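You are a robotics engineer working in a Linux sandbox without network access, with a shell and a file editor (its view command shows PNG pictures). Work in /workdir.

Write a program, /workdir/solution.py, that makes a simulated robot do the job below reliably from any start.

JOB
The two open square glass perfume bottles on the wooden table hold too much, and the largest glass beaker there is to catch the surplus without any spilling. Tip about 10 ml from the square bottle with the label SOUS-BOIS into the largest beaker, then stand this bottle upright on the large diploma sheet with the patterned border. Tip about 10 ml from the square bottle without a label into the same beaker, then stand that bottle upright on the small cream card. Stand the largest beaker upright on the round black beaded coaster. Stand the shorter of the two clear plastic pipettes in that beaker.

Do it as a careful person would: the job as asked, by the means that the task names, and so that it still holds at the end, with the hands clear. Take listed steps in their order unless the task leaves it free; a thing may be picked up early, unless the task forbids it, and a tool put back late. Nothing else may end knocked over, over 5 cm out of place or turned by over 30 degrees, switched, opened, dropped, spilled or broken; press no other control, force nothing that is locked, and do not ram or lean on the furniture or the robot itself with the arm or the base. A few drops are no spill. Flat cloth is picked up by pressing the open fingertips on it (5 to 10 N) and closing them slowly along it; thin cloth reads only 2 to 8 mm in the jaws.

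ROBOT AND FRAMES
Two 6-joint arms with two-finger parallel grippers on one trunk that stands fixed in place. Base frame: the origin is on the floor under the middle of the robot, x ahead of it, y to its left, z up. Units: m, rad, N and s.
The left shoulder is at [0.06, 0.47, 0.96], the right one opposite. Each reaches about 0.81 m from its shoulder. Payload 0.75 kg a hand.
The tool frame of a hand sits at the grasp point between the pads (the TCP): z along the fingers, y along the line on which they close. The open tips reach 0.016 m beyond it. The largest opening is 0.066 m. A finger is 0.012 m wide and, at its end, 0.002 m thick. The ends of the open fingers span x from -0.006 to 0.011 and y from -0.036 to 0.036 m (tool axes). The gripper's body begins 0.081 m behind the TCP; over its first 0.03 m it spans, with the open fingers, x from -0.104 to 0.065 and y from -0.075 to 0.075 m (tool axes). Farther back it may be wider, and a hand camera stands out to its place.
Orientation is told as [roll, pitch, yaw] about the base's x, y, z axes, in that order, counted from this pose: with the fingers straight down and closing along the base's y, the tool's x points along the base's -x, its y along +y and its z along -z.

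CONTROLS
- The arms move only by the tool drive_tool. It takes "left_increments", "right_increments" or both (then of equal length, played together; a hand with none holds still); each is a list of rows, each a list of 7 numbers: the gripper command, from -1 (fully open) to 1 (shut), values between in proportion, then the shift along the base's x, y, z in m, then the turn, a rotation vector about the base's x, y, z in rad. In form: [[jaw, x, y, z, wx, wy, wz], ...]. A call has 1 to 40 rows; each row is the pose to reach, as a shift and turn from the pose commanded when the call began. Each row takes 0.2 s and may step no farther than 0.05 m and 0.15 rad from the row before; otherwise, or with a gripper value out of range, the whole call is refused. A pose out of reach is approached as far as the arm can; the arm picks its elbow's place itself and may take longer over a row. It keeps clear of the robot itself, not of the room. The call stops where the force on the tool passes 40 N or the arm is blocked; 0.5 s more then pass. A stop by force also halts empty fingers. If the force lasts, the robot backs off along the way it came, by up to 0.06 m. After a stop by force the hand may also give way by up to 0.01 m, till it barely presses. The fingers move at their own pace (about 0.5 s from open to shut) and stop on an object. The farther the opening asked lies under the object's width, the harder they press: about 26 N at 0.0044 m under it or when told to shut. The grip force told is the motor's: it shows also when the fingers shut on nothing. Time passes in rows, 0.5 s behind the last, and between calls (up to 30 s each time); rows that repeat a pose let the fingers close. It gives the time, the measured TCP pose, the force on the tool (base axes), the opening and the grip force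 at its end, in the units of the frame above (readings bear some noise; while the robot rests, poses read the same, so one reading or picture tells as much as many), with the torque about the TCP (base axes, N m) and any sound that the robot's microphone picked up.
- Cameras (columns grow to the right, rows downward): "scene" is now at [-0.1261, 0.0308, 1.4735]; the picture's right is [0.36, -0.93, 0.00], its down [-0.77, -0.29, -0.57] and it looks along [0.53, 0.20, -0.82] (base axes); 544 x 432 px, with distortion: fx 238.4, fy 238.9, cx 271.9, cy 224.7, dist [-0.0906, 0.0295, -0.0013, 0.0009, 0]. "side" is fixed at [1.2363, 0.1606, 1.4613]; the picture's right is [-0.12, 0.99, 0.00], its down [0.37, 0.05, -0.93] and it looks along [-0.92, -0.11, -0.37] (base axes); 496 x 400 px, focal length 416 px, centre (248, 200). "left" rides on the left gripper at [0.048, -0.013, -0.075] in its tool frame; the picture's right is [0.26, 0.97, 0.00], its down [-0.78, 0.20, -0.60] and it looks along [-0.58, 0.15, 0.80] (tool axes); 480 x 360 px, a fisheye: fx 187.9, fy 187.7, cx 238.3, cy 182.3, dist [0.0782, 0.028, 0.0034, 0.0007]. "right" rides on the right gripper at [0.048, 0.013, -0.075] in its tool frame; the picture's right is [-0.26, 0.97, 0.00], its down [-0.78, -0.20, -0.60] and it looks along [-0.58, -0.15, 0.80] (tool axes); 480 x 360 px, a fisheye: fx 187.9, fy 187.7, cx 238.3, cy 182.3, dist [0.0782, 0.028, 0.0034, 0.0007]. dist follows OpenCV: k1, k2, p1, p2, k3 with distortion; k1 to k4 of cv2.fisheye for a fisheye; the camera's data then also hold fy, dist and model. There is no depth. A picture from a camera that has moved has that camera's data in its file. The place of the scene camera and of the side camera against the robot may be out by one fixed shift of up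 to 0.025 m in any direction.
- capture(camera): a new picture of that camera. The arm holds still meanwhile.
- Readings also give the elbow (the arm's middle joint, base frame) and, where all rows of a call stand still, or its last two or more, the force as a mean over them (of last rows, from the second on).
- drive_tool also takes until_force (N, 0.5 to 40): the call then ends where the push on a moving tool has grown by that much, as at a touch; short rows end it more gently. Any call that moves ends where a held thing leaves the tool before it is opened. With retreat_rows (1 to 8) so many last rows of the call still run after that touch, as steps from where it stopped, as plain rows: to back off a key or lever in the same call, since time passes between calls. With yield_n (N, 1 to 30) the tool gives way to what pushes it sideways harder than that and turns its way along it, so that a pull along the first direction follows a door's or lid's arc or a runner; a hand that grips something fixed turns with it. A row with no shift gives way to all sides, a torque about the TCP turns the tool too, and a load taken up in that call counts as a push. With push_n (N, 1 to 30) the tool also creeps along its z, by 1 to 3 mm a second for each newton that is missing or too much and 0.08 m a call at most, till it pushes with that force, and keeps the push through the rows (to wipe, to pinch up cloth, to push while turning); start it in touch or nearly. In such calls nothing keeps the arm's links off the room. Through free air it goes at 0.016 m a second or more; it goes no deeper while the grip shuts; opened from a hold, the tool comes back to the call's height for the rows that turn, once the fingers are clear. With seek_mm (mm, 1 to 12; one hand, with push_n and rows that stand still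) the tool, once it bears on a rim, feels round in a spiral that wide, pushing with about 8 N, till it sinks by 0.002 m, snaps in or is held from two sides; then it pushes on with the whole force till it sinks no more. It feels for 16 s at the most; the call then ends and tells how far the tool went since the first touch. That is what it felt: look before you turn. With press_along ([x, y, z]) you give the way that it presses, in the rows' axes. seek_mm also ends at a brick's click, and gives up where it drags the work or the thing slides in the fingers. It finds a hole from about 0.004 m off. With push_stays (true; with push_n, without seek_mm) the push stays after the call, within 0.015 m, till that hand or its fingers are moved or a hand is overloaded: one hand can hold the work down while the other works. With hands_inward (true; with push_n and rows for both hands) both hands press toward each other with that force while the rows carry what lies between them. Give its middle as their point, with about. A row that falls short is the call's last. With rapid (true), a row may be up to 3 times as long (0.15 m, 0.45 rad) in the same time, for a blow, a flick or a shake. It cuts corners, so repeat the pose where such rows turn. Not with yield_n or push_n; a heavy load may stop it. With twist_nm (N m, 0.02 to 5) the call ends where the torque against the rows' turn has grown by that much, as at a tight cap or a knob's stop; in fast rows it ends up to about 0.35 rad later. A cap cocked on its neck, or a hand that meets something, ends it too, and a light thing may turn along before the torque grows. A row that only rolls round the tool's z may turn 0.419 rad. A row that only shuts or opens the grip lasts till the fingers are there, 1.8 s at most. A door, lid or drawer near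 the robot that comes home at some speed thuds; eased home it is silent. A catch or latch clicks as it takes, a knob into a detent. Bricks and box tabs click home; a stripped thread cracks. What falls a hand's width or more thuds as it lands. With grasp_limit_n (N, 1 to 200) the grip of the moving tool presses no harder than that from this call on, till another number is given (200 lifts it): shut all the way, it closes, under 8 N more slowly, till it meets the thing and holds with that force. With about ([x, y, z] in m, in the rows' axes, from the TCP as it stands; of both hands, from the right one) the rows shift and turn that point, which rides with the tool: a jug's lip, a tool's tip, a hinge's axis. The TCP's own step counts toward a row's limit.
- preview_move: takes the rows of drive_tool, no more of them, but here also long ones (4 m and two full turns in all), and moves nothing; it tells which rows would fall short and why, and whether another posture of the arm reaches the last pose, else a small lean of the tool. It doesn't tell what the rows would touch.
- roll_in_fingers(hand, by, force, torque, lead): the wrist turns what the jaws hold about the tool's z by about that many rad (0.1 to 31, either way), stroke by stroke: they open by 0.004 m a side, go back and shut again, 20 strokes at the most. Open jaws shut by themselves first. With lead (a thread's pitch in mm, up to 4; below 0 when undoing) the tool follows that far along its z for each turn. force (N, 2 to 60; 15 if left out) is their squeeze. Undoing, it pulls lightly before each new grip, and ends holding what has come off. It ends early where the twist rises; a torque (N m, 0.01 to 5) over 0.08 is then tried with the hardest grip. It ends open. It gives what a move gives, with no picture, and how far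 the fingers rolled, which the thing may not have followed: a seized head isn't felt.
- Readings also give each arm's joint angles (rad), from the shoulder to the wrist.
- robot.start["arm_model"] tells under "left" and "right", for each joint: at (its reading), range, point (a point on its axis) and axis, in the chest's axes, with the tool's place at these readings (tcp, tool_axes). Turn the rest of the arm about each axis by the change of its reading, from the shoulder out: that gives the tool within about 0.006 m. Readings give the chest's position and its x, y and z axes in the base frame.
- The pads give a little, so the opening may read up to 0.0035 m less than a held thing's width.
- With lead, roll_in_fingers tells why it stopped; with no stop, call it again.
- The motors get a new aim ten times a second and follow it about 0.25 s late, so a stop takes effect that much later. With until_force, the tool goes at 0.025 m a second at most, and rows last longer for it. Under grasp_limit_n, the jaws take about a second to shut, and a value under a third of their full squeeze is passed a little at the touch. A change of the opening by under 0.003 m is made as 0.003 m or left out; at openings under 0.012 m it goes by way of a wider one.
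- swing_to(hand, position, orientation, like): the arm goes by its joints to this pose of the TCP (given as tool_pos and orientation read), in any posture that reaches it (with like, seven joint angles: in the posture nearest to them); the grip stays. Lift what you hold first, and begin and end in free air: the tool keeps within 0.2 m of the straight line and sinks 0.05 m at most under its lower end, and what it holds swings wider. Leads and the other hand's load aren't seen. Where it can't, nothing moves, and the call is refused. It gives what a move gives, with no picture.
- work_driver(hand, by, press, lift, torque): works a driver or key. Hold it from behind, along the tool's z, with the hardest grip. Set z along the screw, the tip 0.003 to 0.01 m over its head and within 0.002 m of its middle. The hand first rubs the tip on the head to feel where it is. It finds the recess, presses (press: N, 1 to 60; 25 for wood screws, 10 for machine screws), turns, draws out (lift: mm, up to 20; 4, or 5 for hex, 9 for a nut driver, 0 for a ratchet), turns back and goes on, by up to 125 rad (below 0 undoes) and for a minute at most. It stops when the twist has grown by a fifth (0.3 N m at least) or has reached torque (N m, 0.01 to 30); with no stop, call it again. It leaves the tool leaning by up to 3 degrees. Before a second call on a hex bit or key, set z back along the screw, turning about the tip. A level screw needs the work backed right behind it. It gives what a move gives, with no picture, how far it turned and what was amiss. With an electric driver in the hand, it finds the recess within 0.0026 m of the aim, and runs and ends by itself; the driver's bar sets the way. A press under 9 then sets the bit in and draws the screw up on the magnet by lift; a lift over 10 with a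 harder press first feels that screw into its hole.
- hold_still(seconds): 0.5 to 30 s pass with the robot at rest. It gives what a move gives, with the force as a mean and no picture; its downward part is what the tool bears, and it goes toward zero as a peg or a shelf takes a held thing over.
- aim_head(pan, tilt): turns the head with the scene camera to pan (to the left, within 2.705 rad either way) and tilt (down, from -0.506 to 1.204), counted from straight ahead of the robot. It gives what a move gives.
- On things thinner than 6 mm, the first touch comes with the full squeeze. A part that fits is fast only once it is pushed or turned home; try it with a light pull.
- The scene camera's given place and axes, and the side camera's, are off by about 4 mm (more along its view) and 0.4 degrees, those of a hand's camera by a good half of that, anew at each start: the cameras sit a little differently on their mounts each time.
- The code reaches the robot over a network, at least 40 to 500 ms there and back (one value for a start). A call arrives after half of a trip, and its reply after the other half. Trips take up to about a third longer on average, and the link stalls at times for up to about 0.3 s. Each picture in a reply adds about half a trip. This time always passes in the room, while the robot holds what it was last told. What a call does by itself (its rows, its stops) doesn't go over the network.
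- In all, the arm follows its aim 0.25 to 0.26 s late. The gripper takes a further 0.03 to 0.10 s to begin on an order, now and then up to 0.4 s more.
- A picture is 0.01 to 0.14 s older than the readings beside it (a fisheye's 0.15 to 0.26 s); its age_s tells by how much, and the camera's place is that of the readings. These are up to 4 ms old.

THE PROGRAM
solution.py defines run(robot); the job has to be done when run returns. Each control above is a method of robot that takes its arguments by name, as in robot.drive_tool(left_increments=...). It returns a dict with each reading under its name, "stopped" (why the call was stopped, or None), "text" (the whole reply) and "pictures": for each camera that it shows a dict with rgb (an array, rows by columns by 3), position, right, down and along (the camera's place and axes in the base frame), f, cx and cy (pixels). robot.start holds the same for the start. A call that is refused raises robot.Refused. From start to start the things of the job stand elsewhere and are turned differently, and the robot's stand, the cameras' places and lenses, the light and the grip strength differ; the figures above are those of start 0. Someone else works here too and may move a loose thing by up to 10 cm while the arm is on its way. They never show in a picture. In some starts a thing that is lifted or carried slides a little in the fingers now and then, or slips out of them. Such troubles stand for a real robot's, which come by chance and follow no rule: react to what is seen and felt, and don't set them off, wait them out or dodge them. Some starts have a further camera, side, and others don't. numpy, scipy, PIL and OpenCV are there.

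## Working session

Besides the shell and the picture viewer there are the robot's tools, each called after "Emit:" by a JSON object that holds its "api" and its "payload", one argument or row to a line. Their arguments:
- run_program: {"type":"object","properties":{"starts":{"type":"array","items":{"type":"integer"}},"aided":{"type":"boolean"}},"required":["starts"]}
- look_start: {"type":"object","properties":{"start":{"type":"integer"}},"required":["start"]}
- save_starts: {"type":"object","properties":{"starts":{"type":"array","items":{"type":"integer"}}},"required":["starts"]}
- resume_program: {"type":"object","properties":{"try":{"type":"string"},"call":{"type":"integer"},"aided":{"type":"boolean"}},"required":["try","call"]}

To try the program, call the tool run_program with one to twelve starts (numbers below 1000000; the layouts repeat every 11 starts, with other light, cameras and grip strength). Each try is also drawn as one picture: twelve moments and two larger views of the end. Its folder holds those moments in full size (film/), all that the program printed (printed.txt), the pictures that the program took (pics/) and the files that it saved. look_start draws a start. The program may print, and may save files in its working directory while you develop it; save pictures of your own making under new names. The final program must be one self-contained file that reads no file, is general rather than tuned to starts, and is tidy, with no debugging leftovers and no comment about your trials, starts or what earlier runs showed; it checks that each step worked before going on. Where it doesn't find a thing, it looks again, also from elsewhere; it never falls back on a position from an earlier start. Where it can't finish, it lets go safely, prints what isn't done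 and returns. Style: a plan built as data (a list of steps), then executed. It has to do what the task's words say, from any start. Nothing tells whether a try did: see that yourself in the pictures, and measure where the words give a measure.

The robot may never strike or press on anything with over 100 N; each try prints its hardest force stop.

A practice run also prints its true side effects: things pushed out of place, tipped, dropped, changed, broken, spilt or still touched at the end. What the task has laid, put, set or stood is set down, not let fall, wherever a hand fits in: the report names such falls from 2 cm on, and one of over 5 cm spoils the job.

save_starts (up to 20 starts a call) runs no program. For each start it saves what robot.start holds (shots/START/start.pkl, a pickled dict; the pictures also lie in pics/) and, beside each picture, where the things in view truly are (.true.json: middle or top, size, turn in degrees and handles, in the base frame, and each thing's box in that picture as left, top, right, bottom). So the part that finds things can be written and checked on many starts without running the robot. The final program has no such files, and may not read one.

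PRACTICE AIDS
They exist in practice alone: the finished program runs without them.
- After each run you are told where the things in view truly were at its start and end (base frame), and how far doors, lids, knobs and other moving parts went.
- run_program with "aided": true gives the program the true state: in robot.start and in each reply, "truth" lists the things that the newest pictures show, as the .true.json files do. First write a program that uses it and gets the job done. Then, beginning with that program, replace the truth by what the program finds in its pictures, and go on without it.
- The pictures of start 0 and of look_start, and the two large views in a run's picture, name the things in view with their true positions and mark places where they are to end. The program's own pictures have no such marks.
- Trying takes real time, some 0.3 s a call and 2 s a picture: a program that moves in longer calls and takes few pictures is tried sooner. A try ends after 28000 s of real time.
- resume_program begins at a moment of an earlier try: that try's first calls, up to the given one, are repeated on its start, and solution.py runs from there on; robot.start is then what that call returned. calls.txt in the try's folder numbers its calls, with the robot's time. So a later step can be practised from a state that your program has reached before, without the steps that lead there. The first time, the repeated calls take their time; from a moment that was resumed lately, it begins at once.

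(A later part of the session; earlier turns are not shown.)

```bash
cd /workdir/dev; sed -n 420,870p sol.py
```

```text
def dropper(length, bulb_length, bulb, stem):
    """The outline of a pipette whose tip points along x."""
    along = np.array([0, 0.005, bulb_length - 0.006, bulb_length + 0.004, 0.72 * length, length]) - length / 2
    side = along - 0.5j * np.array([0.4 * bulb, bulb, bulb, stem, stem, 0.003])
    return np.r_[side, side[::-1].conj()]


@dataclass(frozen=True, eq=False)
class Shape:
    """A kind of thing: its outline from above, the height at which that shows, and its looks.

    Outlines are polygons of complex numbers. A dark or pale thing stands out from the wood,
    glass only shows lines. The outline repeats itself after a turn by period. A fit under least
    isn't believed. What is stood on or in the thing rests at the height floor.
    """
    outline: np.ndarray
    level: float
    height: float
    looks: str
    period: float
    least: float
    floor: float = 0.001

    def edge(self, count=72):
        """Evenly spaced points of the outline and their outward normals."""
        closed = np.r_[self.outline, self.outline[:1]]
        length = np.r_[0, np.cumsum(np.abs(np.diff(closed)))]
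        points = np.interp(np.linspace(0, length[-1], 2 * count + 1), length, closed)
        tangent = np.diff(points[::2])
        return points[1::2], -1j * tangent / np.abs(tangent)

    def block(self):
        """Half the length, half the width and the corners' radius of a prism that holds the thing."""
        half = np.abs(self.outline.real).max() + 0.001, np.abs(self.outline.imag).max() + 0.001
        reach = np.abs(self.outline).max() + 0.001
        return *half, min(min(half), (np.hypot(*half) - reach) / (np.sqrt(2) - 1))

    def body(self):
        """Points on the thing's surface, in its own frame."""
        ring = self.edge(16)[0] * 1.03
        return np.array([[p.real, p.imag, z] for z in np.linspace(0, self.level + 0.003, 4) for p in ring]
                        + [[0, 0, self.height]])


BOTTLE = Shape(rounded_box(0.056, 0.033, 0.005), 0.054, 0.071, "glass", np.pi, 0.24)
BEAKER = Shape(spouted_rim(0.0357, 0.004), 0.095, 0.095, "glass", 2 * np.pi, 0.22, 0.003)
COASTER = Shape(rounded_box(0.125, 0.125, 0.0625), 0.011, 0.021, "dark", 0.01, 0.45, 0.007)
DIPLOMA = Shape(rounded_box(0.205, 0.147, 0.001), 0.001, 0.001, "pale", np.pi, 0.5)
CARD = Shape(rounded_box(0.09, 0.055, 0.001), 0.001, 0.001, "pale", np.pi, 0.5)
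SHORT_PIPETTE = Shape(dropper(0.156, 0.043, 0.014, 0.009), 0.005, 0.013, "pale", 2 * np.pi, 0.42)
LONG_PIPETTE = Shape(dropper(0.299, 0.055, 0.02, 0.011), 0.007, 0.02, "pale", 2 * np.pi, 0.42)


def edge_field(views, grid, step, looks):
    """The mean edge direction, as a complex number, that the views show on a level grid."""
    total, weights = 0, 0
    for view in views:
        pixels, footprint = view.project(grid), view.footprint(grid, float(grid[0, 0, 2]))
        image = blur(view.pale if looks == "pale" else view.light, max(0.6, 0.4 * step / footprint.min()))
        slope = np.gradient(sample(image, pixels, cv2.INTER_CUBIC))
        grain = np.maximum(footprint, step)
        edge = (slope[0] + 1j * slope[1]) * grain / step
        edge = edge / np.hypot(np.abs(edge), 0.035)
        weight = sample(view.free, pixels, cv2.INTER_NEAREST) / np.maximum(grain * 1000, 1) ** 2
        total = total + weight * {"dark": edge, "pale": -edge, "glass": edge ** 2}[looks]
        weights = weights + weight
    mean = np.complex64(total / (weights + 0.01))
    return blur(np.dstack([mean.real, mean.imag]), max(0.7, 0.0008 / step))


def match_outline(shape, views, low, high, z, step, turns, strict=0.4):
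    """Over a grid of places from low to high: how well the shape fits at best, and at which turn.

    The weakest sixth of the outline gets the weight strict, so that a stray line or corner fits badly.
    """
    points, normals = shape.edge()
    margin = int(np.abs(points).max() / step) + 2
    grid = level_grid(low - margin * step, high + margin * step, z + shape.level, step)
    real, imaginary = cv2.split(edge_field(views, grid, step, shape.looks))
    places = grid[margin:-margin, margin:-margin]
    rows, columns = places.shape[:2]
    best, best_turn = np.full((rows, columns), -1.0), np.zeros((rows, columns))
    for turn in turns:
        spin, parts = np.exp(1j * turn), np.zeros((6, rows, columns), np.float32)
        wanted = (normals * spin) ** (2 if shape.looks == "glass" else 1) * 6 / len(points)
        for n, (point, normal) in enumerate(zip(points * spin / step + margin * (1 + 1j), wanted.tolist())):
            i, j = round(point.real), round(point.imag)
            parts[6 * n // len(points)] += (normal.real * real[i:i + rows, j:j + columns]
                                            + normal.imag * imaginary[i:i + rows, j:j + columns])
        fit = (1 - strict) * parts.mean(0) + strict * parts.min(0)
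        best_turn[fit > best] = turn
        best = np.maximum(best, fit)
    return places[..., :2].astype(float), best, best_turn


def detect(shape, views, low, high, z, count=1):
    """The places of the shape between low and high, best first, as pairs of fit and pose."""
    size = np.abs(shape.outline).max()
    places, fits, turns = match_outline(shape, views, low, high, z, 0.002, np.arange(0, shape.period, 0.004 / size))
    found = []
    for _ in range(count):
        at = np.unravel_index(fits.argmax(), fits.shape)
        fits[np.linalg.norm(places - places[at], axis=-1) < size] = -1
        found.append(refine(shape, views, standing(places[at], z, turns[at])))
    return sorted(found, key=lambda entry: -entry[0])


def refine(shape, views, pose, reach=0.003, strict=0.4):
    spread = np.linspace(-1, 1, 11) * 1.5 * reach / np.abs(shape.outline).max()
    places, fits, turns = match_outline(shape, views, pose.p[:2] - reach, pose.p[:2] + reach, pose.p[2], 0.0005,
                                        bearing(pose.R[:, 0]) + spread, strict)
    at = np.unravel_index(fits.argmax(), fits.shape)
    return fits[at], standing(places[at], pose.p[2], turns[at])


def presence(shape, views, pose):
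    """The fit at this pose of as much of the outline as the views show, and that share of it."""
    edge = shape.edge()[0]
    points = pose.apply(np.c_[edge.real, edge.imag, np.full(len(edge), shape.level)])
    share = np.max([sample(view.free, view.project(points), cv2.INTER_NEAREST) for view in views], 0).mean()
    return refine(shape, views, pose, strict=0)[0] / max(share, 0.1), share


def standing(place, z, turn):
    return Pose(np.array([place[0], place[1], z]), about_z(turn))


def guess_coaster(head):
    """The coaster's pose, at the height that suits its size in the head's picture, or None."""
    low, high, guesses = np.array([0.1, -0.9]), np.array([0.9, 0.9]), []
    for z in np.arange(0.5, head.pose.p[2] - 0.3, 0.0125):
        places, fits, _ = match_outline(COASTER, [head], low, high, z, 0.005, [0])
        guesses.append(refine(COASTER, [head], standing(places.reshape(-1, 2)[fits.argmax()], z, 0)))
    fit, pose = max(guesses, key=lambda guess: guess[0])
    return pose if fit > COASTER.least else None


@dataclass(frozen=True, eq=False)
class Grip:
    """How a kind of thing is taken.

    holds pairs each tool pose in the thing's frame with how well it is liked. The fingers come in
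    from back with this opening, press with this force and must then read a gap within width. The
    thing is carried at most at this tilt.
    """
    holds: list
    back: float
    opening: float
    force: float
    width: tuple
    tilt: float


def body_holds():
    """Grips on a bottle's broad faces, with the fingers along its x and as low as lets the camera see its floor."""
    return [(Pose(np.interp(pitch, (0.6, 1.0), (0.038, 0.031)) * UP, hand_axes(0, pitch)), -0.6 * abs(pitch - 0.9))
            for pitch in np.radians(np.arange(35, 71, 5))]


def wall_holds():
    """Pinches on the beaker's wall, away from the spout."""
    return [(Pose(0.0345 * heading(side) + 0.081 * UP, hand_axes(side + way, pitch)), 0.6 * (pitch - np.pi / 2))
            for side in np.radians(np.arange(60, 301, 20)) for way in (-np.pi / 2, np.pi / 2)
            for pitch in np.radians((90, 80, 70, 60))]


def bulb_holds():
    return [(Pose(np.array([-0.057, 0, 0.001 + 0.016 * np.sin(pitch) + 0.006 * abs(np.cos(pitch))]),
                  hand_axes(end, pitch)), -0.3 * abs(pitch - 1.2))
            for end in (0, np.pi) for pitch in np.radians(np.arange(45, 136, 10))]


GRIPS = {BOTTLE: Grip(body_holds(), 0.065, 0.052, 200, (0.029, 0.038), 1.1),
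         BEAKER: Grip(wall_holds(), 0.055, 0.036, 200, (0.0008, 0.012), 0.45),
         SHORT_PIPETTE: Grip(bulb_holds(), 0.055, 0.04, 12, (0.003, 0.016), np.pi)}


@dataclass(eq=False)
class Thing:
    """A thing of the job. Its pose lies in the middle of its foot, where it stands or last stood.

    filled is how many ml it held before anything was poured from it.
    """
    name: str
    shape: Shape
    pose: Pose = None
    filled: float = None

    @property
    def grip(self):
        return GRIPS[self.shape]

    @property
    def upright(self):
        return self.pose.R[2, 2] > np.cos(0.085)

    def block(self):
        """The place, turn, half sizes, corner radius and top of an upright prism that holds the thing."""
        points = self.pose.apply(self.shape.body())
        if self.upright:
            return *self.pose.p[:2], bearing(self.pose.R[:, 0]), *self.shape.block(), points[:, 2].max()
        radius = np.linalg.norm((points - self.pose.p)[:, :2], axis=1).max()
        return *self.pose.p[:2], 0, radius, radius, radius, points[:, 2].max()

    def inset(self, points):
        """How far these points lie inside the thing's footprint."""
        local = np.abs(self.pose.inverse().apply(points))
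        length, width, corner = self.shape.block()
        x, y = local[..., 0] - length + corner, local[..., 1] - width + corner
        return corner - np.where((x > 0) & (y > 0), np.hypot(x, y), np.maximum(x, y))


def label_likeness(view, bottle, side):
    """How like three lines of print on a label the view shows this broad face of a bottle."""
    step = 0.0005
    up, along = np.mgrid[-0.0135:0.0136:step, -0.021:0.0211:step]
    face = bottle.apply(np.stack([along, np.full_like(up, side * 0.0172), 0.029 + up], -1))
    ink = sum(shade * (np.abs(up - middle) < height / 2) * (np.abs(along) < length / 2) for middle, height, length, shade
              in ((0.0078, 0.002, 0.019, 0.5), (0.0006, 0.0035, 0.027, 1), (-0.0066, 0.002, 0.022, 1)))
    shown = blur(sample(view.light, view.project(face), cv2.INTER_CUBIC), 1.2)
    return cv2.matchTemplate(shown, -blur(np.float32(ink), 1.7)[7:-7, 10:-10], cv2.TM_CCOEFF_NORMED).max()


def shows_pipette(view, beaker):
    """Whether a bright streak leads from the foot of the beaker's wall out over the opposite rim."""
    blue = blur(view.channels[..., 2], 1.0)
    for azimuth, skew in itertools.product(np.radians(np.arange(0, 360, 4)), np.linspace(-0.4, 0.4, 7)):
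        tip, rim = BEAKER.floor * UP - 0.032 * heading(azimuth + skew), BEAKER.height * UP + 0.03 * heading(azimuth)
        line = beaker.p + tip + np.linspace(0.3, 1.35, 30)[:, None] * (rim - tip)
        aside = 0.011 * unit(np.cross(rim - tip, line - view.pose.p))
        left, middle, right = sample(blue, view.project([line - aside, line, line + aside]))
        if np.median(middle - np.maximum(left, right)) > 0.25:
            return True
    return False


# ---------------------------------------------------------------- reading a held thing

def squircle(length, width, power, z, turns=np.linspace(0, 2 * np.pi, 64, endpoint=False)):
    """A level ring with these half axes: an ellipse at the power 2, the squarer the higher that is."""
    c, s = np.cos(turns), np.sin(turns)
    radius = (np.abs(c / length) ** power + np.abs(s / width) ** power) ** (-1 / power)
    return np.c_[radius * c, radius * s, np.full(len(turns), z)]


def silhouette(cloud, eye, count):
    """Evenly spaced points of a convex body's outline as the eye sees it."""
    local = eye.inverse().apply(cloud)
    loop = cloud[cv2.convexHull(np.float32(local[:, :2] / local[:, 2:]), returnPoints=False).ravel()]
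    loop = np.r_[loop, loop[:1]]
    length = np.r_[0, np.cumsum(np.linalg.norm(np.diff(unit(loop - eye.p), axis=0), axis=1))]
    return np.transpose([np.interp(np.linspace(0, length[-1], count, endpoint=False), length, axis) for axis in loop.T])


def climb(score, spread):
    """The best score near zero and where it is, by a shrinking cloud of samples."""
    random = np.random.default_rng(0)
    cloud = random.normal(size=(200, len(spread))) * spread
    for _ in range(7):
        best = cloud[np.argsort(-score(cloud))[:25]]
        cloud = best.mean(0) + random.normal(size=(200, 25)) @ (best - best.mean(0)) / 4.5
    return score(cloud[:1])[0], best.mean(0)


def slides(along, up, turn):
    """Steps of a thing between pads that close along its y, within these ranges."""
    return np.array([[x, 0, z, 0, pitch, 0] for x in np.arange(along[0], along[1] + 1e-4, 0.0015)
                     for z in np.arange(up[0], up[1] + 1e-4, 0.001) for pitch in np.arange(-turn, turn + 1e-4, 0.035)])


class Held:
    """A thing in pictures of the hand that holds it, which tell how it lies in the fingers.

    Its lines are the outlines of its SOLIDS and its CREASES. It moves about its MIDDLE: by SLIDES
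    along the pads, which close along its y, and by as much as NEAR or FAR round a believed hold or a slide.
    """
    MIDDLE = SOLIDS = CREASES = SLIDES = NEAR = FAR = None

    def __init__(self, views, lens):
        self.views, self.lens, edges = views, lens, []
        for view in views:
            down, right = np.gradient(blur(view.channels, 0.8), axis=(0, 1))
            edge = np.mean((right + 1j * down) ** 2, -1)
            edges.append(np.dstack([edge.real, edge.imag]) / (np.abs(edge)[..., None] + 0.03 ** 2))
        self.edges = np.float32(np.mean(edges, 0))

    def moved(self, hold, step):
        """The hold after the thing has shifted and turned about its middle by this step."""
        return Pose(-self.MIDDLE, np.eye(3)).inverse() @ small_pose(step).inverse() @ hold.shifted(-self.MIDDLE)

    def scorer(self, hold, softness):
        """A function that tells for many steps from this hold how well the thing's lines fit the edges.

        Edges in a halo round the thing count against it.
        """
        eye, pixels, edges = hold @ self.lens, self.views[0].pixels, blur(self.edges, softness)
        whole = np.concatenate([solid for solid, _ in self.SOLIDS]) - self.MIDDLE
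        halo = [silhouette(self.MIDDLE + whole * (1 + gap / np.abs(whole).max(0)), eye, 50) for gap in (0.002, 0.004)]
        lines = [silhouette(solid, eye, count) for solid, count in self.SOLIDS] + self.CREASES
        own, other = sum(map(len, lines)), sum(map(len, halo))
        along = np.concatenate([np.gradient(pixels(eye.inverse().apply(line)) @ [1, 1j]) for line in lines + halo])
        wanted = (along / np.abs(along)) ** 2 * np.repeat([-1, 1], [own, other]) / own
        points = np.concatenate(lines + halo) - self.MIDDLE

        def score(steps):
            places = points @ Rotation.from_rotvec(-steps[:, 3:]).as_matrix() + self.MIDDLE + steps[:, None, :3]
            shown = sample(edges, pixels(np.float32(eye.inverse().apply(places))))
            return shown[..., 0] @ wanted.real + shown[..., 1] @ wanted.imag
        return score

    def polish(self, hold, spread, stiffness):
        score = self.scorer(hold, 0.8)
        fit, step = climb(lambda steps: score(steps) - (steps / spread) ** 2 @ stiffness, spread)
        return fit, self.moved(hold, step)

    def search(self, hold):
        """The best fit and its hold among those that the thing can slide to from this one."""
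        fits, options = np.concatenate(list(map(self.scorer(hold, 1.5), np.array_split(self.SLIDES, 50)))), []
        for _ in range(6):
            step = self.SLIDES[fits.argmax()]
            fits[np.linalg.norm((self.SLIDES - step) / [0.004, 1, 0.003, 1, 0.08, 1], axis=1) < 1] = -1
            options.append(self.polish(self.moved(hold, step), self.FAR, np.array([0, 1, 0, 1, 0, 1]) * 0.002))
        return max(options, key=lambda option: option[0])

    def hold(self, believed):
        """The fit and the hold that the pictures show: near the believed one, unless the thing has clearly slid."""
        near = self.polish(believed, self.NEAR, np.full(6, 0.004))
        far = self.search(near[1])
        if far[0] < near[0] + 0.08:
            return near
        return max(far, self.search(far[1]), key=lambda option: option[0])


class HeldBeaker(Held):
    MIDDLE = 0.085 * UP
    SOLIDS = [(np.concatenate([squircle(radius, radius, 2, z)
                               for radius, z in ((0.031, 0), (0.034, 0.003), (0.034, 0.07))]), 90)]
    CREASES = [squircle(0.0353, 0.0353, 2, 0.094, np.linspace(0, 2 * np.pi, 96, endpoint=False)),
               squircle(0.0335, 0.0335, 2, 0.005)]
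    SLIDES = slides((-0.018, 0.018), (-0.018, 0.008), 0.35)
    NEAR, FAR = np.array([[2, 1.5, 1.5, 25, 35, 25], [1.5, 1, 1, 15, 25, 15]]) / 1000

    def hold(self, believed):
        spin = standing((0, 0), 0, bearing(believed.R[:, 1]) - np.pi / 2)
        fit, hold = super().hold(spin.inverse() @ believed)
        return fit, spin @ hold


def beaker_stance(views, pose):
    """How a beaker that is believed to stand upright at this pose stands or leans in views from several sides."""
    sights = [HeldBeaker([view], view.pose) for view in views]
    scores, spread = [sight.scorer(pose.inverse(), 0.8) for sight in sights], np.array([3, 3, 2, 50, 50, 1]) / 1000
    options = []
    for lean in [np.zeros(6)] + [np.r_[0, 0, 0, 0.17 * heading(azimuth)] for azimuth in AZIMUTHS[::3]]:
        fit, step = climb(lambda steps: np.mean([score(lean + steps) for score in scores], 0)
                          - 0.0005 * np.sum((steps / spread) ** 2, 1), spread)
        options.append((fit, lean + step))
    return sights[0].moved(pose.inverse(), max(options, key=lambda option: option[0])[1]).inverse()


class HeldBottle(Held):
    """A held bottle, and what is in it."""
    FLOOR, CAVITY = 0.0095, np.array([0.054, 0.029, 0.0445])
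    MIDDLE = 0.035 * UP
    SOLIDS = [(np.concatenate([squircle(0.0285 - inset, 0.0172 - inset, 7, z)
                               for inset, z in ((0.0007, 0), (0, 0.0007), (0, 0.0546), (0.001, 0.0556))]
                              + [squircle(0.009, 0.009, 2, 0.0588)]), 110),
              (np.concatenate([squircle(0.0096, 0.0096, 2, z) for z in (0.0669, 0.071)]), 44)]
    CREASES = [squircle(0.0285 - inset, 0.0172 - inset, 7, z, np.pi + np.linspace(-0.43, 0.43, count))
               for inset, z, count in ((0.0005, FLOOR, 24), (0.001, 0.0537, 20), (0, 0.0552, 10))]
    SLIDES = slides((-0.015, 0.03), (-0.042, 0.008), 0.245)
    NEAR, FAR = np.array([[1.2, 1, 0.7, 8, 5, 12], [1.5, 0.5, 1, 5, 25, 8]]) / 1000

    def shore(self, view, hold):
        """Where along the tilted bottle's floor the liquid begins: there it turns darker and greener."""
        along, across = np.mgrid[-0.026:0.016:0.0002, -0.008:0.0081:0.0005]
        points = np.stack([along, across, np.full_like(along, self.FLOOR)], -1)
        shown = sample(view.channels, view.pixels((hold @ self.lens).inverse().apply(points)), cv2.INTER_CUBIC)
        green, dark = (np.mean(shown @ weights, 1) for weights in ([-0.6, 1, -0.4], [-0.3, -0.5, -0.2]))
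        wide, sharp = gaussian_filter1d(green, 8, order=1), gaussian_filter1d(dark + 3 * green, 2.5, order=1)
        return along[np.argmax(np.maximum(wide, 0) ** 2 * sharp), 0]

    def millilitres(self, view, hold):
        axes = (view.pose @ (hold @ self.lens).inverse()).R
        length, width, height = self.CAVITY
        depths = length / 2 - 0.001 - self.shore(view, hold) + np.linspace(0, height, 50) * axes[2, 2] / axes[2, 0]
        return 1e6 * width * height * np.clip(depths, 0, length).mean()


# ---------------------------------------------------------------- room to move

def finger_corners(opening, side):
    """The corners of one finger in the tool frame."""
    return np.array([[x, side * (opening / 2 + out), z]
                     for z, half, thick in ((0.018, 0.008, 0.003), (-0.048, 0.034, 0.031), (-0.1, 0.034, 0.031))
                     for x in (-half, half) for out in (-0.002, thick)])


FINGER_BALLS = np.array([[0, 0.001, 0.01, 0.007], [0, 0.005, -0.008, 0.012], [-0.011, 0.01, -0.03, 0.012],
                         [0.011, 0.01, -0.03, 0.012], [-0.018, 0.014, -0.055, 0.016], [0.018, 0.014, -0.055, 0.016]])
PALM_BALLS = np.array([[0, y, -0.09, 0.028] for y in np.linspace(-0.055, 0.055, 5)]
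                      + [[0.05, y, -0.083, 0.018] for y in (-0.013, 0.013)]
                      + [[-0.09, 0, -0.12, 0.04], [0, 0, -0.13, 0.045], [0, 0, -0.19, 0.05]])
CRUISE = 0.115


class Space:
    """The room that a hand has with this opening and load, and the postures and paths within it.

    Where it is touching things, those don't count, and fingers and load may reach the table.
    """

    def __init__(self, table, hand, opening, load=None, hold=None, touching=()):
        self.arm, self.table, self.hold = hand.arm, table, hold
        self.tilt = load.grip.tilt if load else None
        finger = FINGER_BALLS + [0, opening / 2, 0, 0]
        carried = hold.inverse().apply(load.shape.body()) if load else np.zeros((0, 3))
        balls = np.r_[PALM_BALLS, finger, finger * [1, -1, 1, 1], np.pad(carried, ((0, 0), (0, 1)))]
        self.centres, self.radii = balls[:, :3], np.r_[[0.04] * 4, balls[:, 3]]
        self.floor = np.full(len(self.radii), table.z + 0.01)
        self.floor[4 + len(PALM_BALLS):] = table.z - 0.025 * bool(touching)
        blocks = [thing.block() for thing in table.things.values()
                  if thing.pose and thing is not load and thing not in touching]
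        blocks += [(*other.arm.forward(other.home).p[:2], 0, 0.12, 0.12, 0.12, 2.0)
                   for other in table.hands if other is not hand]
        x, y, turn, self.length, self.width, self.corner, self.top = np.transpose(blocks)[..., None]
        self.place, self.spin = x + 1j * y, np.exp(-1j * turn)

    def balls(self, q):
        """The centres of the balls that make up forearm, hand and load."""
        elbow, tool = self.arm.chain(q)
        forearm = np.linspace(elbow, tool.backed(self.arm.tool).p, 4, endpoint=False)
        return np.r_[forearm, tool.apply(self.centres)]

    def margin(self, q):
        """The least distance from forearm, hand and load to anything."""
        x, y, z = self.balls(q).T
        local = (x + 1j * y - self.place) * self.spin
        aside = np.hypot(np.maximum(np.abs(local.real) - self.length + self.corner, 0),
                         np.maximum(np.abs(local.imag) - self.width + self.corner, 0)) - self.corner
        above = z - self.top
        gaps = np.where((aside > 0) & (above > 0), np.hypot(aside, above), np.maximum(aside, above)).min(0)
        own_base = np.hypot(x - self.arm.shoulder[0], y - self.arm.shoulder[1]) - 0.07
        gaps[4:] = np.minimum(gaps, np.minimum(own_base, x - self.arm.shoulder[0]))[4:]
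        return (np.minimum(np.minimum(gaps, z - self.floor), self.table.fence - x) - self.radii).min()

    def height(self, pose):
        """How high above the table the lowest part of hand and load is."""
        return (pose.apply(self.centres)[:, 2] - self.radii[4:]).min() - self.table.z

    def slant(self, pose):
```

```bash
cd /workdir/dev; sed -n 870,1330p sol.py
```

```text
    def slant(self, pose):
        """The load's tilt as a share of the most that it may be carried at."""
        return np.arccos(np.clip((pose.R @ self.hold.R.T)[2, 2], -1, 1)) / self.tilt if self.tilt else 0

    def hazard(self, pose):
        """How unfit a pose is for carrying: the load is tilted, or not well over the table's top."""
        if not self.tilt:
            return 0
        return 2 * self.slant(pose) ** 2 + 3 * max(1 - self.table.inland((pose @ self.hold.inverse()).p) / 0.04, 0)

    def ease(self, poses):
        """From 0 to 1, how roomy the tightest of these tool poses is; below 0 if one is impossible."""
        postures = []
        for pose in poses:
            postures.append(self.arm.inverse(pose))
            if postures[-1] is None or self.arm.comfort(postures[-1]) < 0.04:
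                return -1
        if len(postures) > 1 and np.abs(np.diff(postures, axis=0)).max() > 1.2:
            return -1
        return min(1, *(min((self.arm.comfort(q) - 0.04) / 0.2, (self.margin(q) - 0.003) / 0.015) for q in postures))

    def stopovers(self, q, other):
        """Postures above this one and nearer to the shoulder, also turned and moved toward the other."""
        pose = self.arm.forward(q)
        out = heading(bearing(pose.p - self.arm.shoulder))
        poses = [pose.shifted(lift * UP - back * out) for lift in (0.04, 0.08, 0.13) for back in (0, 0.03, 0.07)]
        pitch = np.arctan2(-pose.R[2, 2], -pose.R[2, 0])
        for share, slope in itertools.product((0, 0.33, 0.66), {pitch, np.clip(pitch, 1.0, 1.5)}):
            between = q + share * (other - q)
            axes = hand_axes(bearing(self.arm.forward(between).R[:, 1]) - np.pi / 2, slope)
            wrists = self.arm.shoulder + np.outer((0.25, 0.36), heading(between[0]))
            for place in *(wrists + self.arm.tool * axes[:, 2]), pose.p + share * (self.arm.forward(other).p - pose.p):
                poses.append(Pose(place + (CRUISE + 0.025 - self.height(Pose(place, axes))) * UP, axes))
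        return [q for q in map(self.arm.inverse, poses) if q is not None and self.arm.comfort(q) > 0.04]

    def route(self, start, goal, cruise, clearance):
        """A short and safe chain of postures to the goal that, away from its ends, keeps this height and clearance."""
        nodes = [start, goal] + self.stopovers(start, goal) + self.stopovers(goal, start)
        ends = [self.arm.forward(q) for q in (start, goal)]
        near = np.array([self.margin(start), self.margin(goal)]) - 0.003
        steepest = max(1, self.slant(ends[0]) + 0.05)

        def length(a, b):
            return np.linalg.norm((nodes[a] - nodes[b]) * [1, 1, 1, 0.4, 0.4, 0.3]) + 0.1 * (a != b)

        def cost(a, b):
            hazards = []
            for q in np.linspace(nodes[a], nodes[b], int(np.abs(nodes[b] - nodes[a]).max() / 0.05) + 2)[1:]:
                pose = self.arm.forward(q)
                away = np.array([math.dist(end.p[:2], pose.p[:2]) for end in ends])
                if (self.slant(pose) > steepest or away.min() > 0.08 and self.height(pose) < cruise
                        or self.margin(q) < min(clearance, *(near + 0.15 * away))):
                    return math.inf
                hazards.append(self.hazard(pose))
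            return length(a, b) * (1 + np.mean(hazards))

        queue, reached = [(0, 0, [0], True)], set()
        while queue and queue[0][0] < math.inf:
            _, spent, chain, priced = heapq.heappop(queue)
            last = chain[-1]
            if last in reached:
                continue
            if not priced:
                spent += cost(chain[-2], last)
                heapq.heappush(queue, (spent + length(last, 1), spent, chain, True))
            elif last == 1:
                return [nodes[n] for n in chain[1:]]
            else:
                reached.add(last)
                for n in set(range(len(nodes))) - reached:
                    heapq.heappush(queue, (spent + length(last, n) + length(n, 1), spent, chain + [n], False))
        return None


# ---------------------------------------------------------------- moving a hand

class Trouble(Exception):
    """A step didn't work out."""


class Hand:
    """One arm and its gripper. Commands lead the soft joints by their sag and their friction."""
    FRICTION = np.array([0.0015, 0.012, 0.006, 0.001, 0.002, 0.001])
    WIDEST = 0.066

    def __init__(self, robot, side):
        self.robot, self.side, self.arm = robot, side, Kinematics(robot.start, side)
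        self.read(robot.start)
        self.aim = self.home = self.readings
        self.sag, self.way = np.zeros(6), np.zeros(6)
        self.opening, self.load, self.hold = self.WIDEST, None, None

    def read(self, reply):
        self.readings = self.arm.inverse(told_pose(reply, self.side))
        self.gap = reply[self.side + "_finger_gap"]

    @property
    def joints(self):
        return self.readings + self.arm.offsets

    @property
    def pose(self):
        return self.arm.forward(self.joints)

    def posture(self, pose):
        posture = self.arm.inverse(pose)
        if posture is None:
            raise Trouble(f"a pose is beyond the {self.side} arm's reach")
        return posture

    def rows_between(self, a, b):
        """The number of the longest rows allowed that lead from one posture to another."""
        step = self.arm.forward(b).offset_from(self.arm.forward(a))
        return max(np.linalg.norm(step[:3]) / 0.047, np.linalg.norm(step[3:]) / 0.14)

    def send(self, aims, **options):
        rows = [self.aim]
        for aim in aims:
            rows += list(np.linspace(rows[-1], aim, int(self.rows_between(rows[-1], aim)) + 2)[1:])
        jaw = 1 - 2 * self.opening / self.WIDEST
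        for first in range(1, len(rows), 40):
            origin, part = self.arm.forward(self.aim), rows[first:first + 40]
            increments = [[jaw, *map(float, self.arm.forward(q).offset_from(origin))] for q in part]
            reply = self.robot.drive_tool(**{self.side + "_increments": increments}, **options)
            self.read(reply)
            self.aim = part[-1]
            if reply["stopped"]:
                self.aim, self.way = self.readings, np.zeros(6)
                raise Trouble(f"the {self.side} arm stopped: {reply['stopped']}")
            if self.load and not self.feels(self.load):
                raise Trouble(f"the {self.load.name} has left the fingers")

    def follow(self, postures, pace=0.6, touching=False):
        """Glide through these postures, at most at this share of the full speed."""
        postures = np.array([self.joints, *postures])
        length = np.cumsum([0] + [self.rows_between(a, b) + 1e-6 for a, b in zip(postures, postures[1:])])
        share = np.linspace(0, 1, int(1.5 * length[-1] / pace) + 3)[1:]
        way_points = np.transpose([np.interp(share ** 2 * (3 - 2 * share) * length[-1], length, joint)
                                   for joint in postures.T])
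        aims = []
        for before, q in zip([postures[0], *way_points], way_points):
            self.way = np.clip(self.way + (q - before) / 0.0015, -1, 1)
            aims.append(q - self.arm.offsets - self.sag + self.FRICTION * self.way)
        self.send(aims + aims[-1:])
        if not touching:
            self.sag = self.readings - self.aim + self.FRICTION * self.way

    def slide(self, pose, pace=0.25, touching=False):
        """Move the tool to a pose in a straight line."""
        self.follow(list(map(self.posture, self.pose.line_to(pose))), pace, touching)

    def settle(self, pose, tolerance=0.002, touching=False):
        """Correct what is left of the tool's error at a pose."""
        for _ in range(3):
            if np.linalg.norm(self.pose.offset_from(pose) * [1, 1, 1, 0.1, 0.1, 0.1]) > tolerance:
                self.slide(pose, touching=touching)

    def lower(self, pose):
        """Go down in short steps, to this pose and a little past it, till the load is borne."""
        lags = [0.002]
        for height in np.arange(0.02, -0.016, -0.005):
            self.slide(pose.shifted(height * UP), touching=True)
            lags.append(self.pose.p[2] - pose.p[2] - height)
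            if len(lags) > 2 and lags[-1] > max(min(lags), 0) + 0.0035:
                return

    def grip(self, opening, force=200):
        self.opening = opening
        self.send([self.aim] * 6, grasp_limit_n=force)

    def wait(self, seconds):
        self.read(self.robot.hold_still(seconds=seconds))

    def feels(self, thing):
        return thing.grip.width[0] < self.gap < thing.grip.width[1]


# ---------------------------------------------------------------- knowing the table

class Table:
    """The table and its things, with the moving and looking that keeps this knowledge fresh.

    Things are sought within the window, and the hands stay short of the clutter behind the fence.
    """
    PLAY = 0.004

    def __init__(self, robot, things):
        self.robot, self.things = robot, {thing.name: thing for thing in things}
        self.hands = [Hand(robot, side) for side in SIDES]
        self.z = self.fence = self.window = self.top = self.grain = self.head_pose = None
        self.views, self.random, self.repeats = [], np.random.default_rng(0), 0

    def whim(self):
        """A random part of a choice's score, so that what has failed repeatedly is tried another way."""
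        return self.random.uniform(0, 0.5 * self.repeats)

    def holder(self, thing):
        return next((hand for hand in self.hands if hand.load is thing), None)

    @property
    def covered(self):
        """The things that others stand on."""
        return [under for under, over in itertools.permutations(self.things.values(), 2)
                if not self.holder(over) and under.shape.height < 0.03 < over.shape.height
                and over.pose.p[2] > under.pose.p[2] and under.inset(over.pose.p) > 0]

    def nearest(self, point):
        return min(self.hands, key=lambda hand: np.linalg.norm(hand.pose.p - point))

    def inland(self, points):
        """How far these points lie from the table's edge and from things that aren't the job's."""
        i, j = np.moveaxis((points[..., :2] - self.grain.low) / self.grain.STEP + 1.5, -1, 0).astype(int)
        return self.top[np.clip(i, 0, len(self.top) - 1), np.clip(j, 0, self.top.shape[1] - 1)]

    def space(self, hand):
        return Space(self, hand, hand.gap, hand.load, hand.hold)

    def travel(self, hand, posture):
        space = self.space(hand)
        routes = (space.route(hand.joints, posture, *room) for room in ((CRUISE, 0.03), (0, 0.03), (0, 0.012)))
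        route = next(filter(None, routes), None)
        if route is None:
            raise Trouble(f"there is no way for the {hand.side} arm")
        corners = [hand.joints, *route]
        hand.follow([q for a, b in zip(corners, corners[1:]) for q in np.linspace(a, b, 12)[1:]],
                    0.5 if hand.load else 0.85)

    def park(self, hand):
        if np.abs(hand.readings - hand.home).max() > 0.1:
            self.travel(hand, hand.home + hand.arm.offsets)

    def go(self, hand, pose):
        """Bring the tool to a pose through free air, with the other arm out of the way."""
        for other in self.hands:
            if other is not hand:
                self.park(other)
        self.travel(hand, hand.posture(pose))

    def look(self, hand):
        view = View(self.robot.capture(camera=hand.side)["pictures"][hand.side], hand.arm)
        tool = view.pose @ hand.arm.lens().inverse()
        for side in -1, 1:
            view.hide(tool.apply(finger_corners(hand.gap, side)))
        if hand.load:
            view.hide((tool @ hand.hold.inverse()).apply(hand.load.shape.body()[::2] * [1.1, 1.1, 1]))
        if self.grain:
            self.grain.locate(view, 3, 0.0015, 0.004)
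        return view

    def look_down(self):
        """The head's picture, with what the arms cover marked as unseen."""
        view = View(self.robot.capture(camera="scene")["pictures"]["scene"])
        view.pose = self.head_pose
        for hand in self.hands:
            space = self.space(hand)
            balls = space.balls(hand.joints)
            centres = np.r_[np.linspace(hand.arm.shoulder, balls[0], 6), balls]
            for centre, radius in zip(centres, np.r_[[0.04] * 6, space.radii]):
                size = view.focal[0] * (1.2 * radius + 0.012) / np.linalg.norm(centre - view.pose.p)
                cv2.circle(view.free, view.project(centre).astype(int).tolist(), int(size), 0, -1)
        return view

    def viewpoints(self, hand, target, distances, slopes):
        """Tool poses, high over all things, from which the camera sees the target past fingers and load."""
        space, eye, poses = self.space(hand), hand.arm.mount.p, []
        sight = unit(np.array([-0.15, 0, 1]))
        if hand.load:
            sight = unit(np.array([-0.05, 0.5 * np.sign(eye[1] - hand.hold.inverse().p[1]), 1]))
        for azimuth, slope, distance in itertools.product(AZIMUTHS, slopes, distances):
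            axes = hand_axes(azimuth, slope)
            pose = Pose(target - axes @ (distance * sight + eye), axes)
            q = hand.arm.inverse(pose)
            if (q is not None and hand.arm.comfort(q) > 0.12 and space.slant(pose) < 0.9
                    and space.height(pose) > CRUISE and space.margin(q) > 0.03):
                poses.append(pose)
        return poses

    def tour(self, hand, targets, distances, count):
        """Pictures of the targets from postures that are as unlike each other as can be."""
        poses = [pose for target in targets
                 for pose in self.viewpoints(hand, target, distances, (1.0, 1.25, 1.5, 2.0, 2.25))]
        if not poses:
            return []
        traits = np.array([np.r_[hand.posture(pose) * [1.5, 1, 1, 0.7, 0.7, 0.5], 3 * pose.p] for pose in poses])
        chosen = [np.linalg.norm(traits - traits.mean(0), axis=1).argmin()]
        while len(chosen) < min(count, len(poses)):
            chosen.append(np.linalg.norm(traits[:, None] - traits[chosen], axis=-1).min(1).argmax())
        views = []
        for n in sorted(chosen, key=lambda n: traits[n, 5]):
            self.go(hand, poses[n])
            views.append(self.look(hand))
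        return views

    def overview(self):
        """The head's picture of the job, and the rough poses of coaster, diploma and card in it."""
        picture = self.robot.start["pictures"]["scene"]
        for pan in 0, 0.5, -0.5, None:
            head = View(picture)
            coaster = guess_coaster(head)
            if coaster:
                low, high = coaster.p[:2] - [0.25, 0.55], coaster.p[:2] + [0.3, 0.55]
                sheets = {shape: detect(shape, [head], low, high, coaster.p[2])[0] for shape in (DIPLOMA, CARD)}
                if all(fit > shape.least for shape, (fit, _) in sheets.items()):
                    return head, [coaster] + [pose for _, pose in sheets.values()]
            if pan is not None:
                self.robot.aim_head(pan=pan, tilt=0.9)
                picture = self.robot.capture(camera="scene")["pictures"]["scene"]
        raise Trouble("the job's table isn't in sight")

    def survey(self):
        """Calibrate the arms on the table and find all things."""
        head, marks = self.overview()
        places = np.array([pose.p for pose in marks])
        low, high, z = places.min(0)[:2], places.max(0)[:2], places[0, 2]
        self.z, self.fence = z + 0.015, high[0] + 0.1
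        self.window = low - [0.14, 0.28], high + [0.08, 0.2]
        targets = [np.array([0.7 * low[0] + 0.3 * high[0], y, z]) for y in np.linspace(low[1] - 0.15, high[1], 5)]
        views = [view for hand in self.hands for view in self.tour(hand, targets, [0.27], 9)]
        for shift in -0.01, 0.015, -0.04:
            grain, share = calibrate([hand.arm for hand in self.hands], head, views,
                                     self.window[0], self.window[1] + [0.12, 0], z + shift)
            if share > 0.7:
                break
        else:
            raise Trouble("the hands' pictures don't match the head's")
        self.grain, self.z, self.head_pose, self.fence = grain, grain.z, head.pose, high[0] + 0.09
        self.views = views + [head]
        missed = [thing for thing in self.things.values()
                  if not self.place(thing, self.spot(thing, self.views, *self.window))]
        for thing in missed:
            self.find(thing)
        covered = np.any([thing.inset(grain.grid[::2, ::2]) > -0.01 for thing in self.things.values()], 0)
        top = cv2.medianBlur(np.uint8(covered | (grain.agreement > 2)), 15)
        self.top = grain.STEP * cv2.distanceTransform(np.pad(top, 1), cv2.DIST_L2, 5)

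    def spot(self, thing, views, low, high):
        """The thing's pose in the views, at a place that no other thing of its looks has taken, or None."""
        rivals = [other for other in self.things.values()
                  if other is not thing and other.pose and other.shape.looks == thing.shape.looks
                  and other.shape.height > 0.005 and not self.holder(other)]
        return next((pose for fit, pose in detect(thing.shape, views, low, high, self.level_of(thing), 4)
                     if fit > thing.shape.least and all(other.inset(pose.p) < -0.006 for other in rivals)), None)

    def level_of(self, thing):
        return thing.pose.p[2] if thing.pose else self.z

    def place(self, thing, pose):
        """Note the thing's pose, if there is one, and tell whether there is."""
        if pose:
            thing.pose = pose
            self.fence = max(self.fence, pose.apply(thing.shape.body())[:, 0].max() + 0.04)
        return bool(pose)

    def find(self, thing):
        """Look for a thing from several sides: where it last was, then all over the table."""
        low, high = self.window
        hands = [hand for hand in self.hands if hand.load] or self.hands
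        if thing.pose:
            last = thing.pose.p
            hand = min(hands, key=lambda hand: np.linalg.norm(hand.arm.shoulder - last))
            views = self.tour(hand, [last], [0.28, 0.34], 4) + [self.look_down()]
            if self.place(thing, self.spot(thing, views, last[:2] - 0.12, last[:2] + 0.12)):
                return
        targets = [np.array([(low[0] + high[0]) / 2, y, self.z]) for y in np.linspace(low[1], high[1], 7)]
        views = [view for hand in hands for view in self.tour(hand, targets, [0.3], 7)] + [self.look_down()]
        if not self.place(thing, self.spot(thing, views, low, high)):
            raise Trouble(f"the {thing.name} can't be found")

    def confirm(self, thing, views, closely):
        """Whether the views let the thing be where it is believed.

        Looking closely, a place nearby that fits better is noted, and one farther off raises doubt.
        """
        fit, share = presence(thing.shape, views, thing.pose)
        other = closely and self.spot(thing, views, thing.pose.p[:2] - 0.11, thing.pose.p[:2] + 0.11)
        shift = np.linalg.norm(other.p - thing.pose.p) if other else 0
        if shift > self.PLAY and presence(thing.shape, views, other)[0] > fit + 0.05:
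            return shift < 0.012 and self.place(thing, other)
        return share < 0.6 or fit > 0.8 * thing.shape.least

    def verify(self, target, reach, views):
        """Make sure of the things within reach of the target point, and tell whether the views were enough.

        It is trouble if one of the things has moved.
        """
        near = {thing: thing.pose for thing in self.things.values()
                if thing.upright and not self.holder(thing)
                and thing.inset(target) > -reach * (thing not in self.covered)}
        missed = [thing for thing in near if not self.confirm(thing, views, thing.inset(target) > 0)]
        for thing in missed:
            self.find(thing)
        for thing, before in near.items():
            if np.linalg.norm(thing.pose.p - before.p) > self.PLAY:
                raise Trouble(f"the {thing.name} isn't where it was")
        return not missed

    def inspect(self, hand, target, toward):
        """On the way toward a tool pose, look at the target point and make sure of the things round it."""
        goal, space = hand.posture(toward), self.space(hand)
        poses = self.viewpoints(hand, target, (0.19, 0.22, 0.25), (1.1, 1.3, 1.5, 1.8, 2.0))
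        if hand.load or not poses:
            poses += self.viewpoints(hand, target, (0.25, 0.3, 0.35), (0.8, 0.95, 1.1, 1.3))
        if poses:
            self.go(hand, min(poses, key=lambda pose: np.linalg.norm(hand.posture(pose) - goal)
                              + 10 * np.linalg.norm(pose.p - target) + space.hazard(pose)))
        views = [self.look(hand), self.look_down()]
        self.verify(target, 0.18, views)
        return views


# ---------------------------------------------------------------- ways to use a held thing

LIFT = 0.045
GAUGING, ARRIVAL, STEEPEST = np.radians([51, 56, 61]), np.radians(70), np.radians(109)
LIP = np.array([0.006, 0, BOTTLE.height])
TIP = np.array([0.078, 0, 0.003])


@dataclass(frozen=True)
class Use:
    """What is to be done with a held thing: paths of its poses to choose from, each with a liking."""
    paths: list
    lets_go: bool = True


def descent(pose):
    return [pose.shifted(LIFT * UP), pose]


def standing_on(thing, support):
    """Upright on the support, best in its middle, with no overhang and little turned."""
    room = np.maximum(np.array(support.shape.block()[:2]) - np.abs(thing.shape.outline).max() - 0.025, 0)
    paths = []
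    for offset, turn in itertools.product({(x * room[0], y * room[1]) for x in (-1, 0, 1) for y in (-1, 0, 1)},
                                          AZIMUTHS):
        pose = support.pose @ standing(offset, support.shape.floor, turn)
        overhang = max(0.005 - support.inset(pose.apply(thing.shape.body())).min(), 0)
        spin = wrap(bearing(pose.R[:, 0]) - bearing(thing.pose.R[:, 0]), thing.shape.period)
        paths.append((descent(pose), -8 * np.hypot(*offset) - 50 * overhang - 0.15 * abs(spin)))
    return Use(paths)


def leaning_in(beaker):
    """The pipette, tip first through the middle of the beaker's mouth, to lean toward the rim."""
    paths = []
    for azimuth, lean in itertools.product(AZIMUTHS, (-0.4, 0.4)):
        axes = about_z(azimuth) @ about_y(np.pi / 2 - lean)
        tips = (BEAKER.height + 0.02) * UP, 0.019 * np.sign(lean) * heading(azimuth) + BEAKER.floor * UP
        paths.append(([Pose(beaker.pose.p + tip - axes @ TIP, axes) for tip in tips], 0))
    return Use(paths)


def tipped(beaker, azimuth, tilt):
    """A bottle tilted over its narrow face, its lip over the beaker's middle and its body just clear."""
    axes = about_z(azimuth) @ about_y(tilt)
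    below = LIP[2] * max(np.cos(tilt), 0) + (BOTTLE.block()[0] - LIP[0]) * np.sin(tilt)
    return Pose(beaker.pose.p + (BEAKER.height + 0.02 + below) * UP - axes @ LIP, axes)


def tipping_into(beaker):
    return Use([([tipped(beaker, azimuth, tilt) for tilt in np.linspace(ARRIVAL, STEEPEST, 3)], 0)
```

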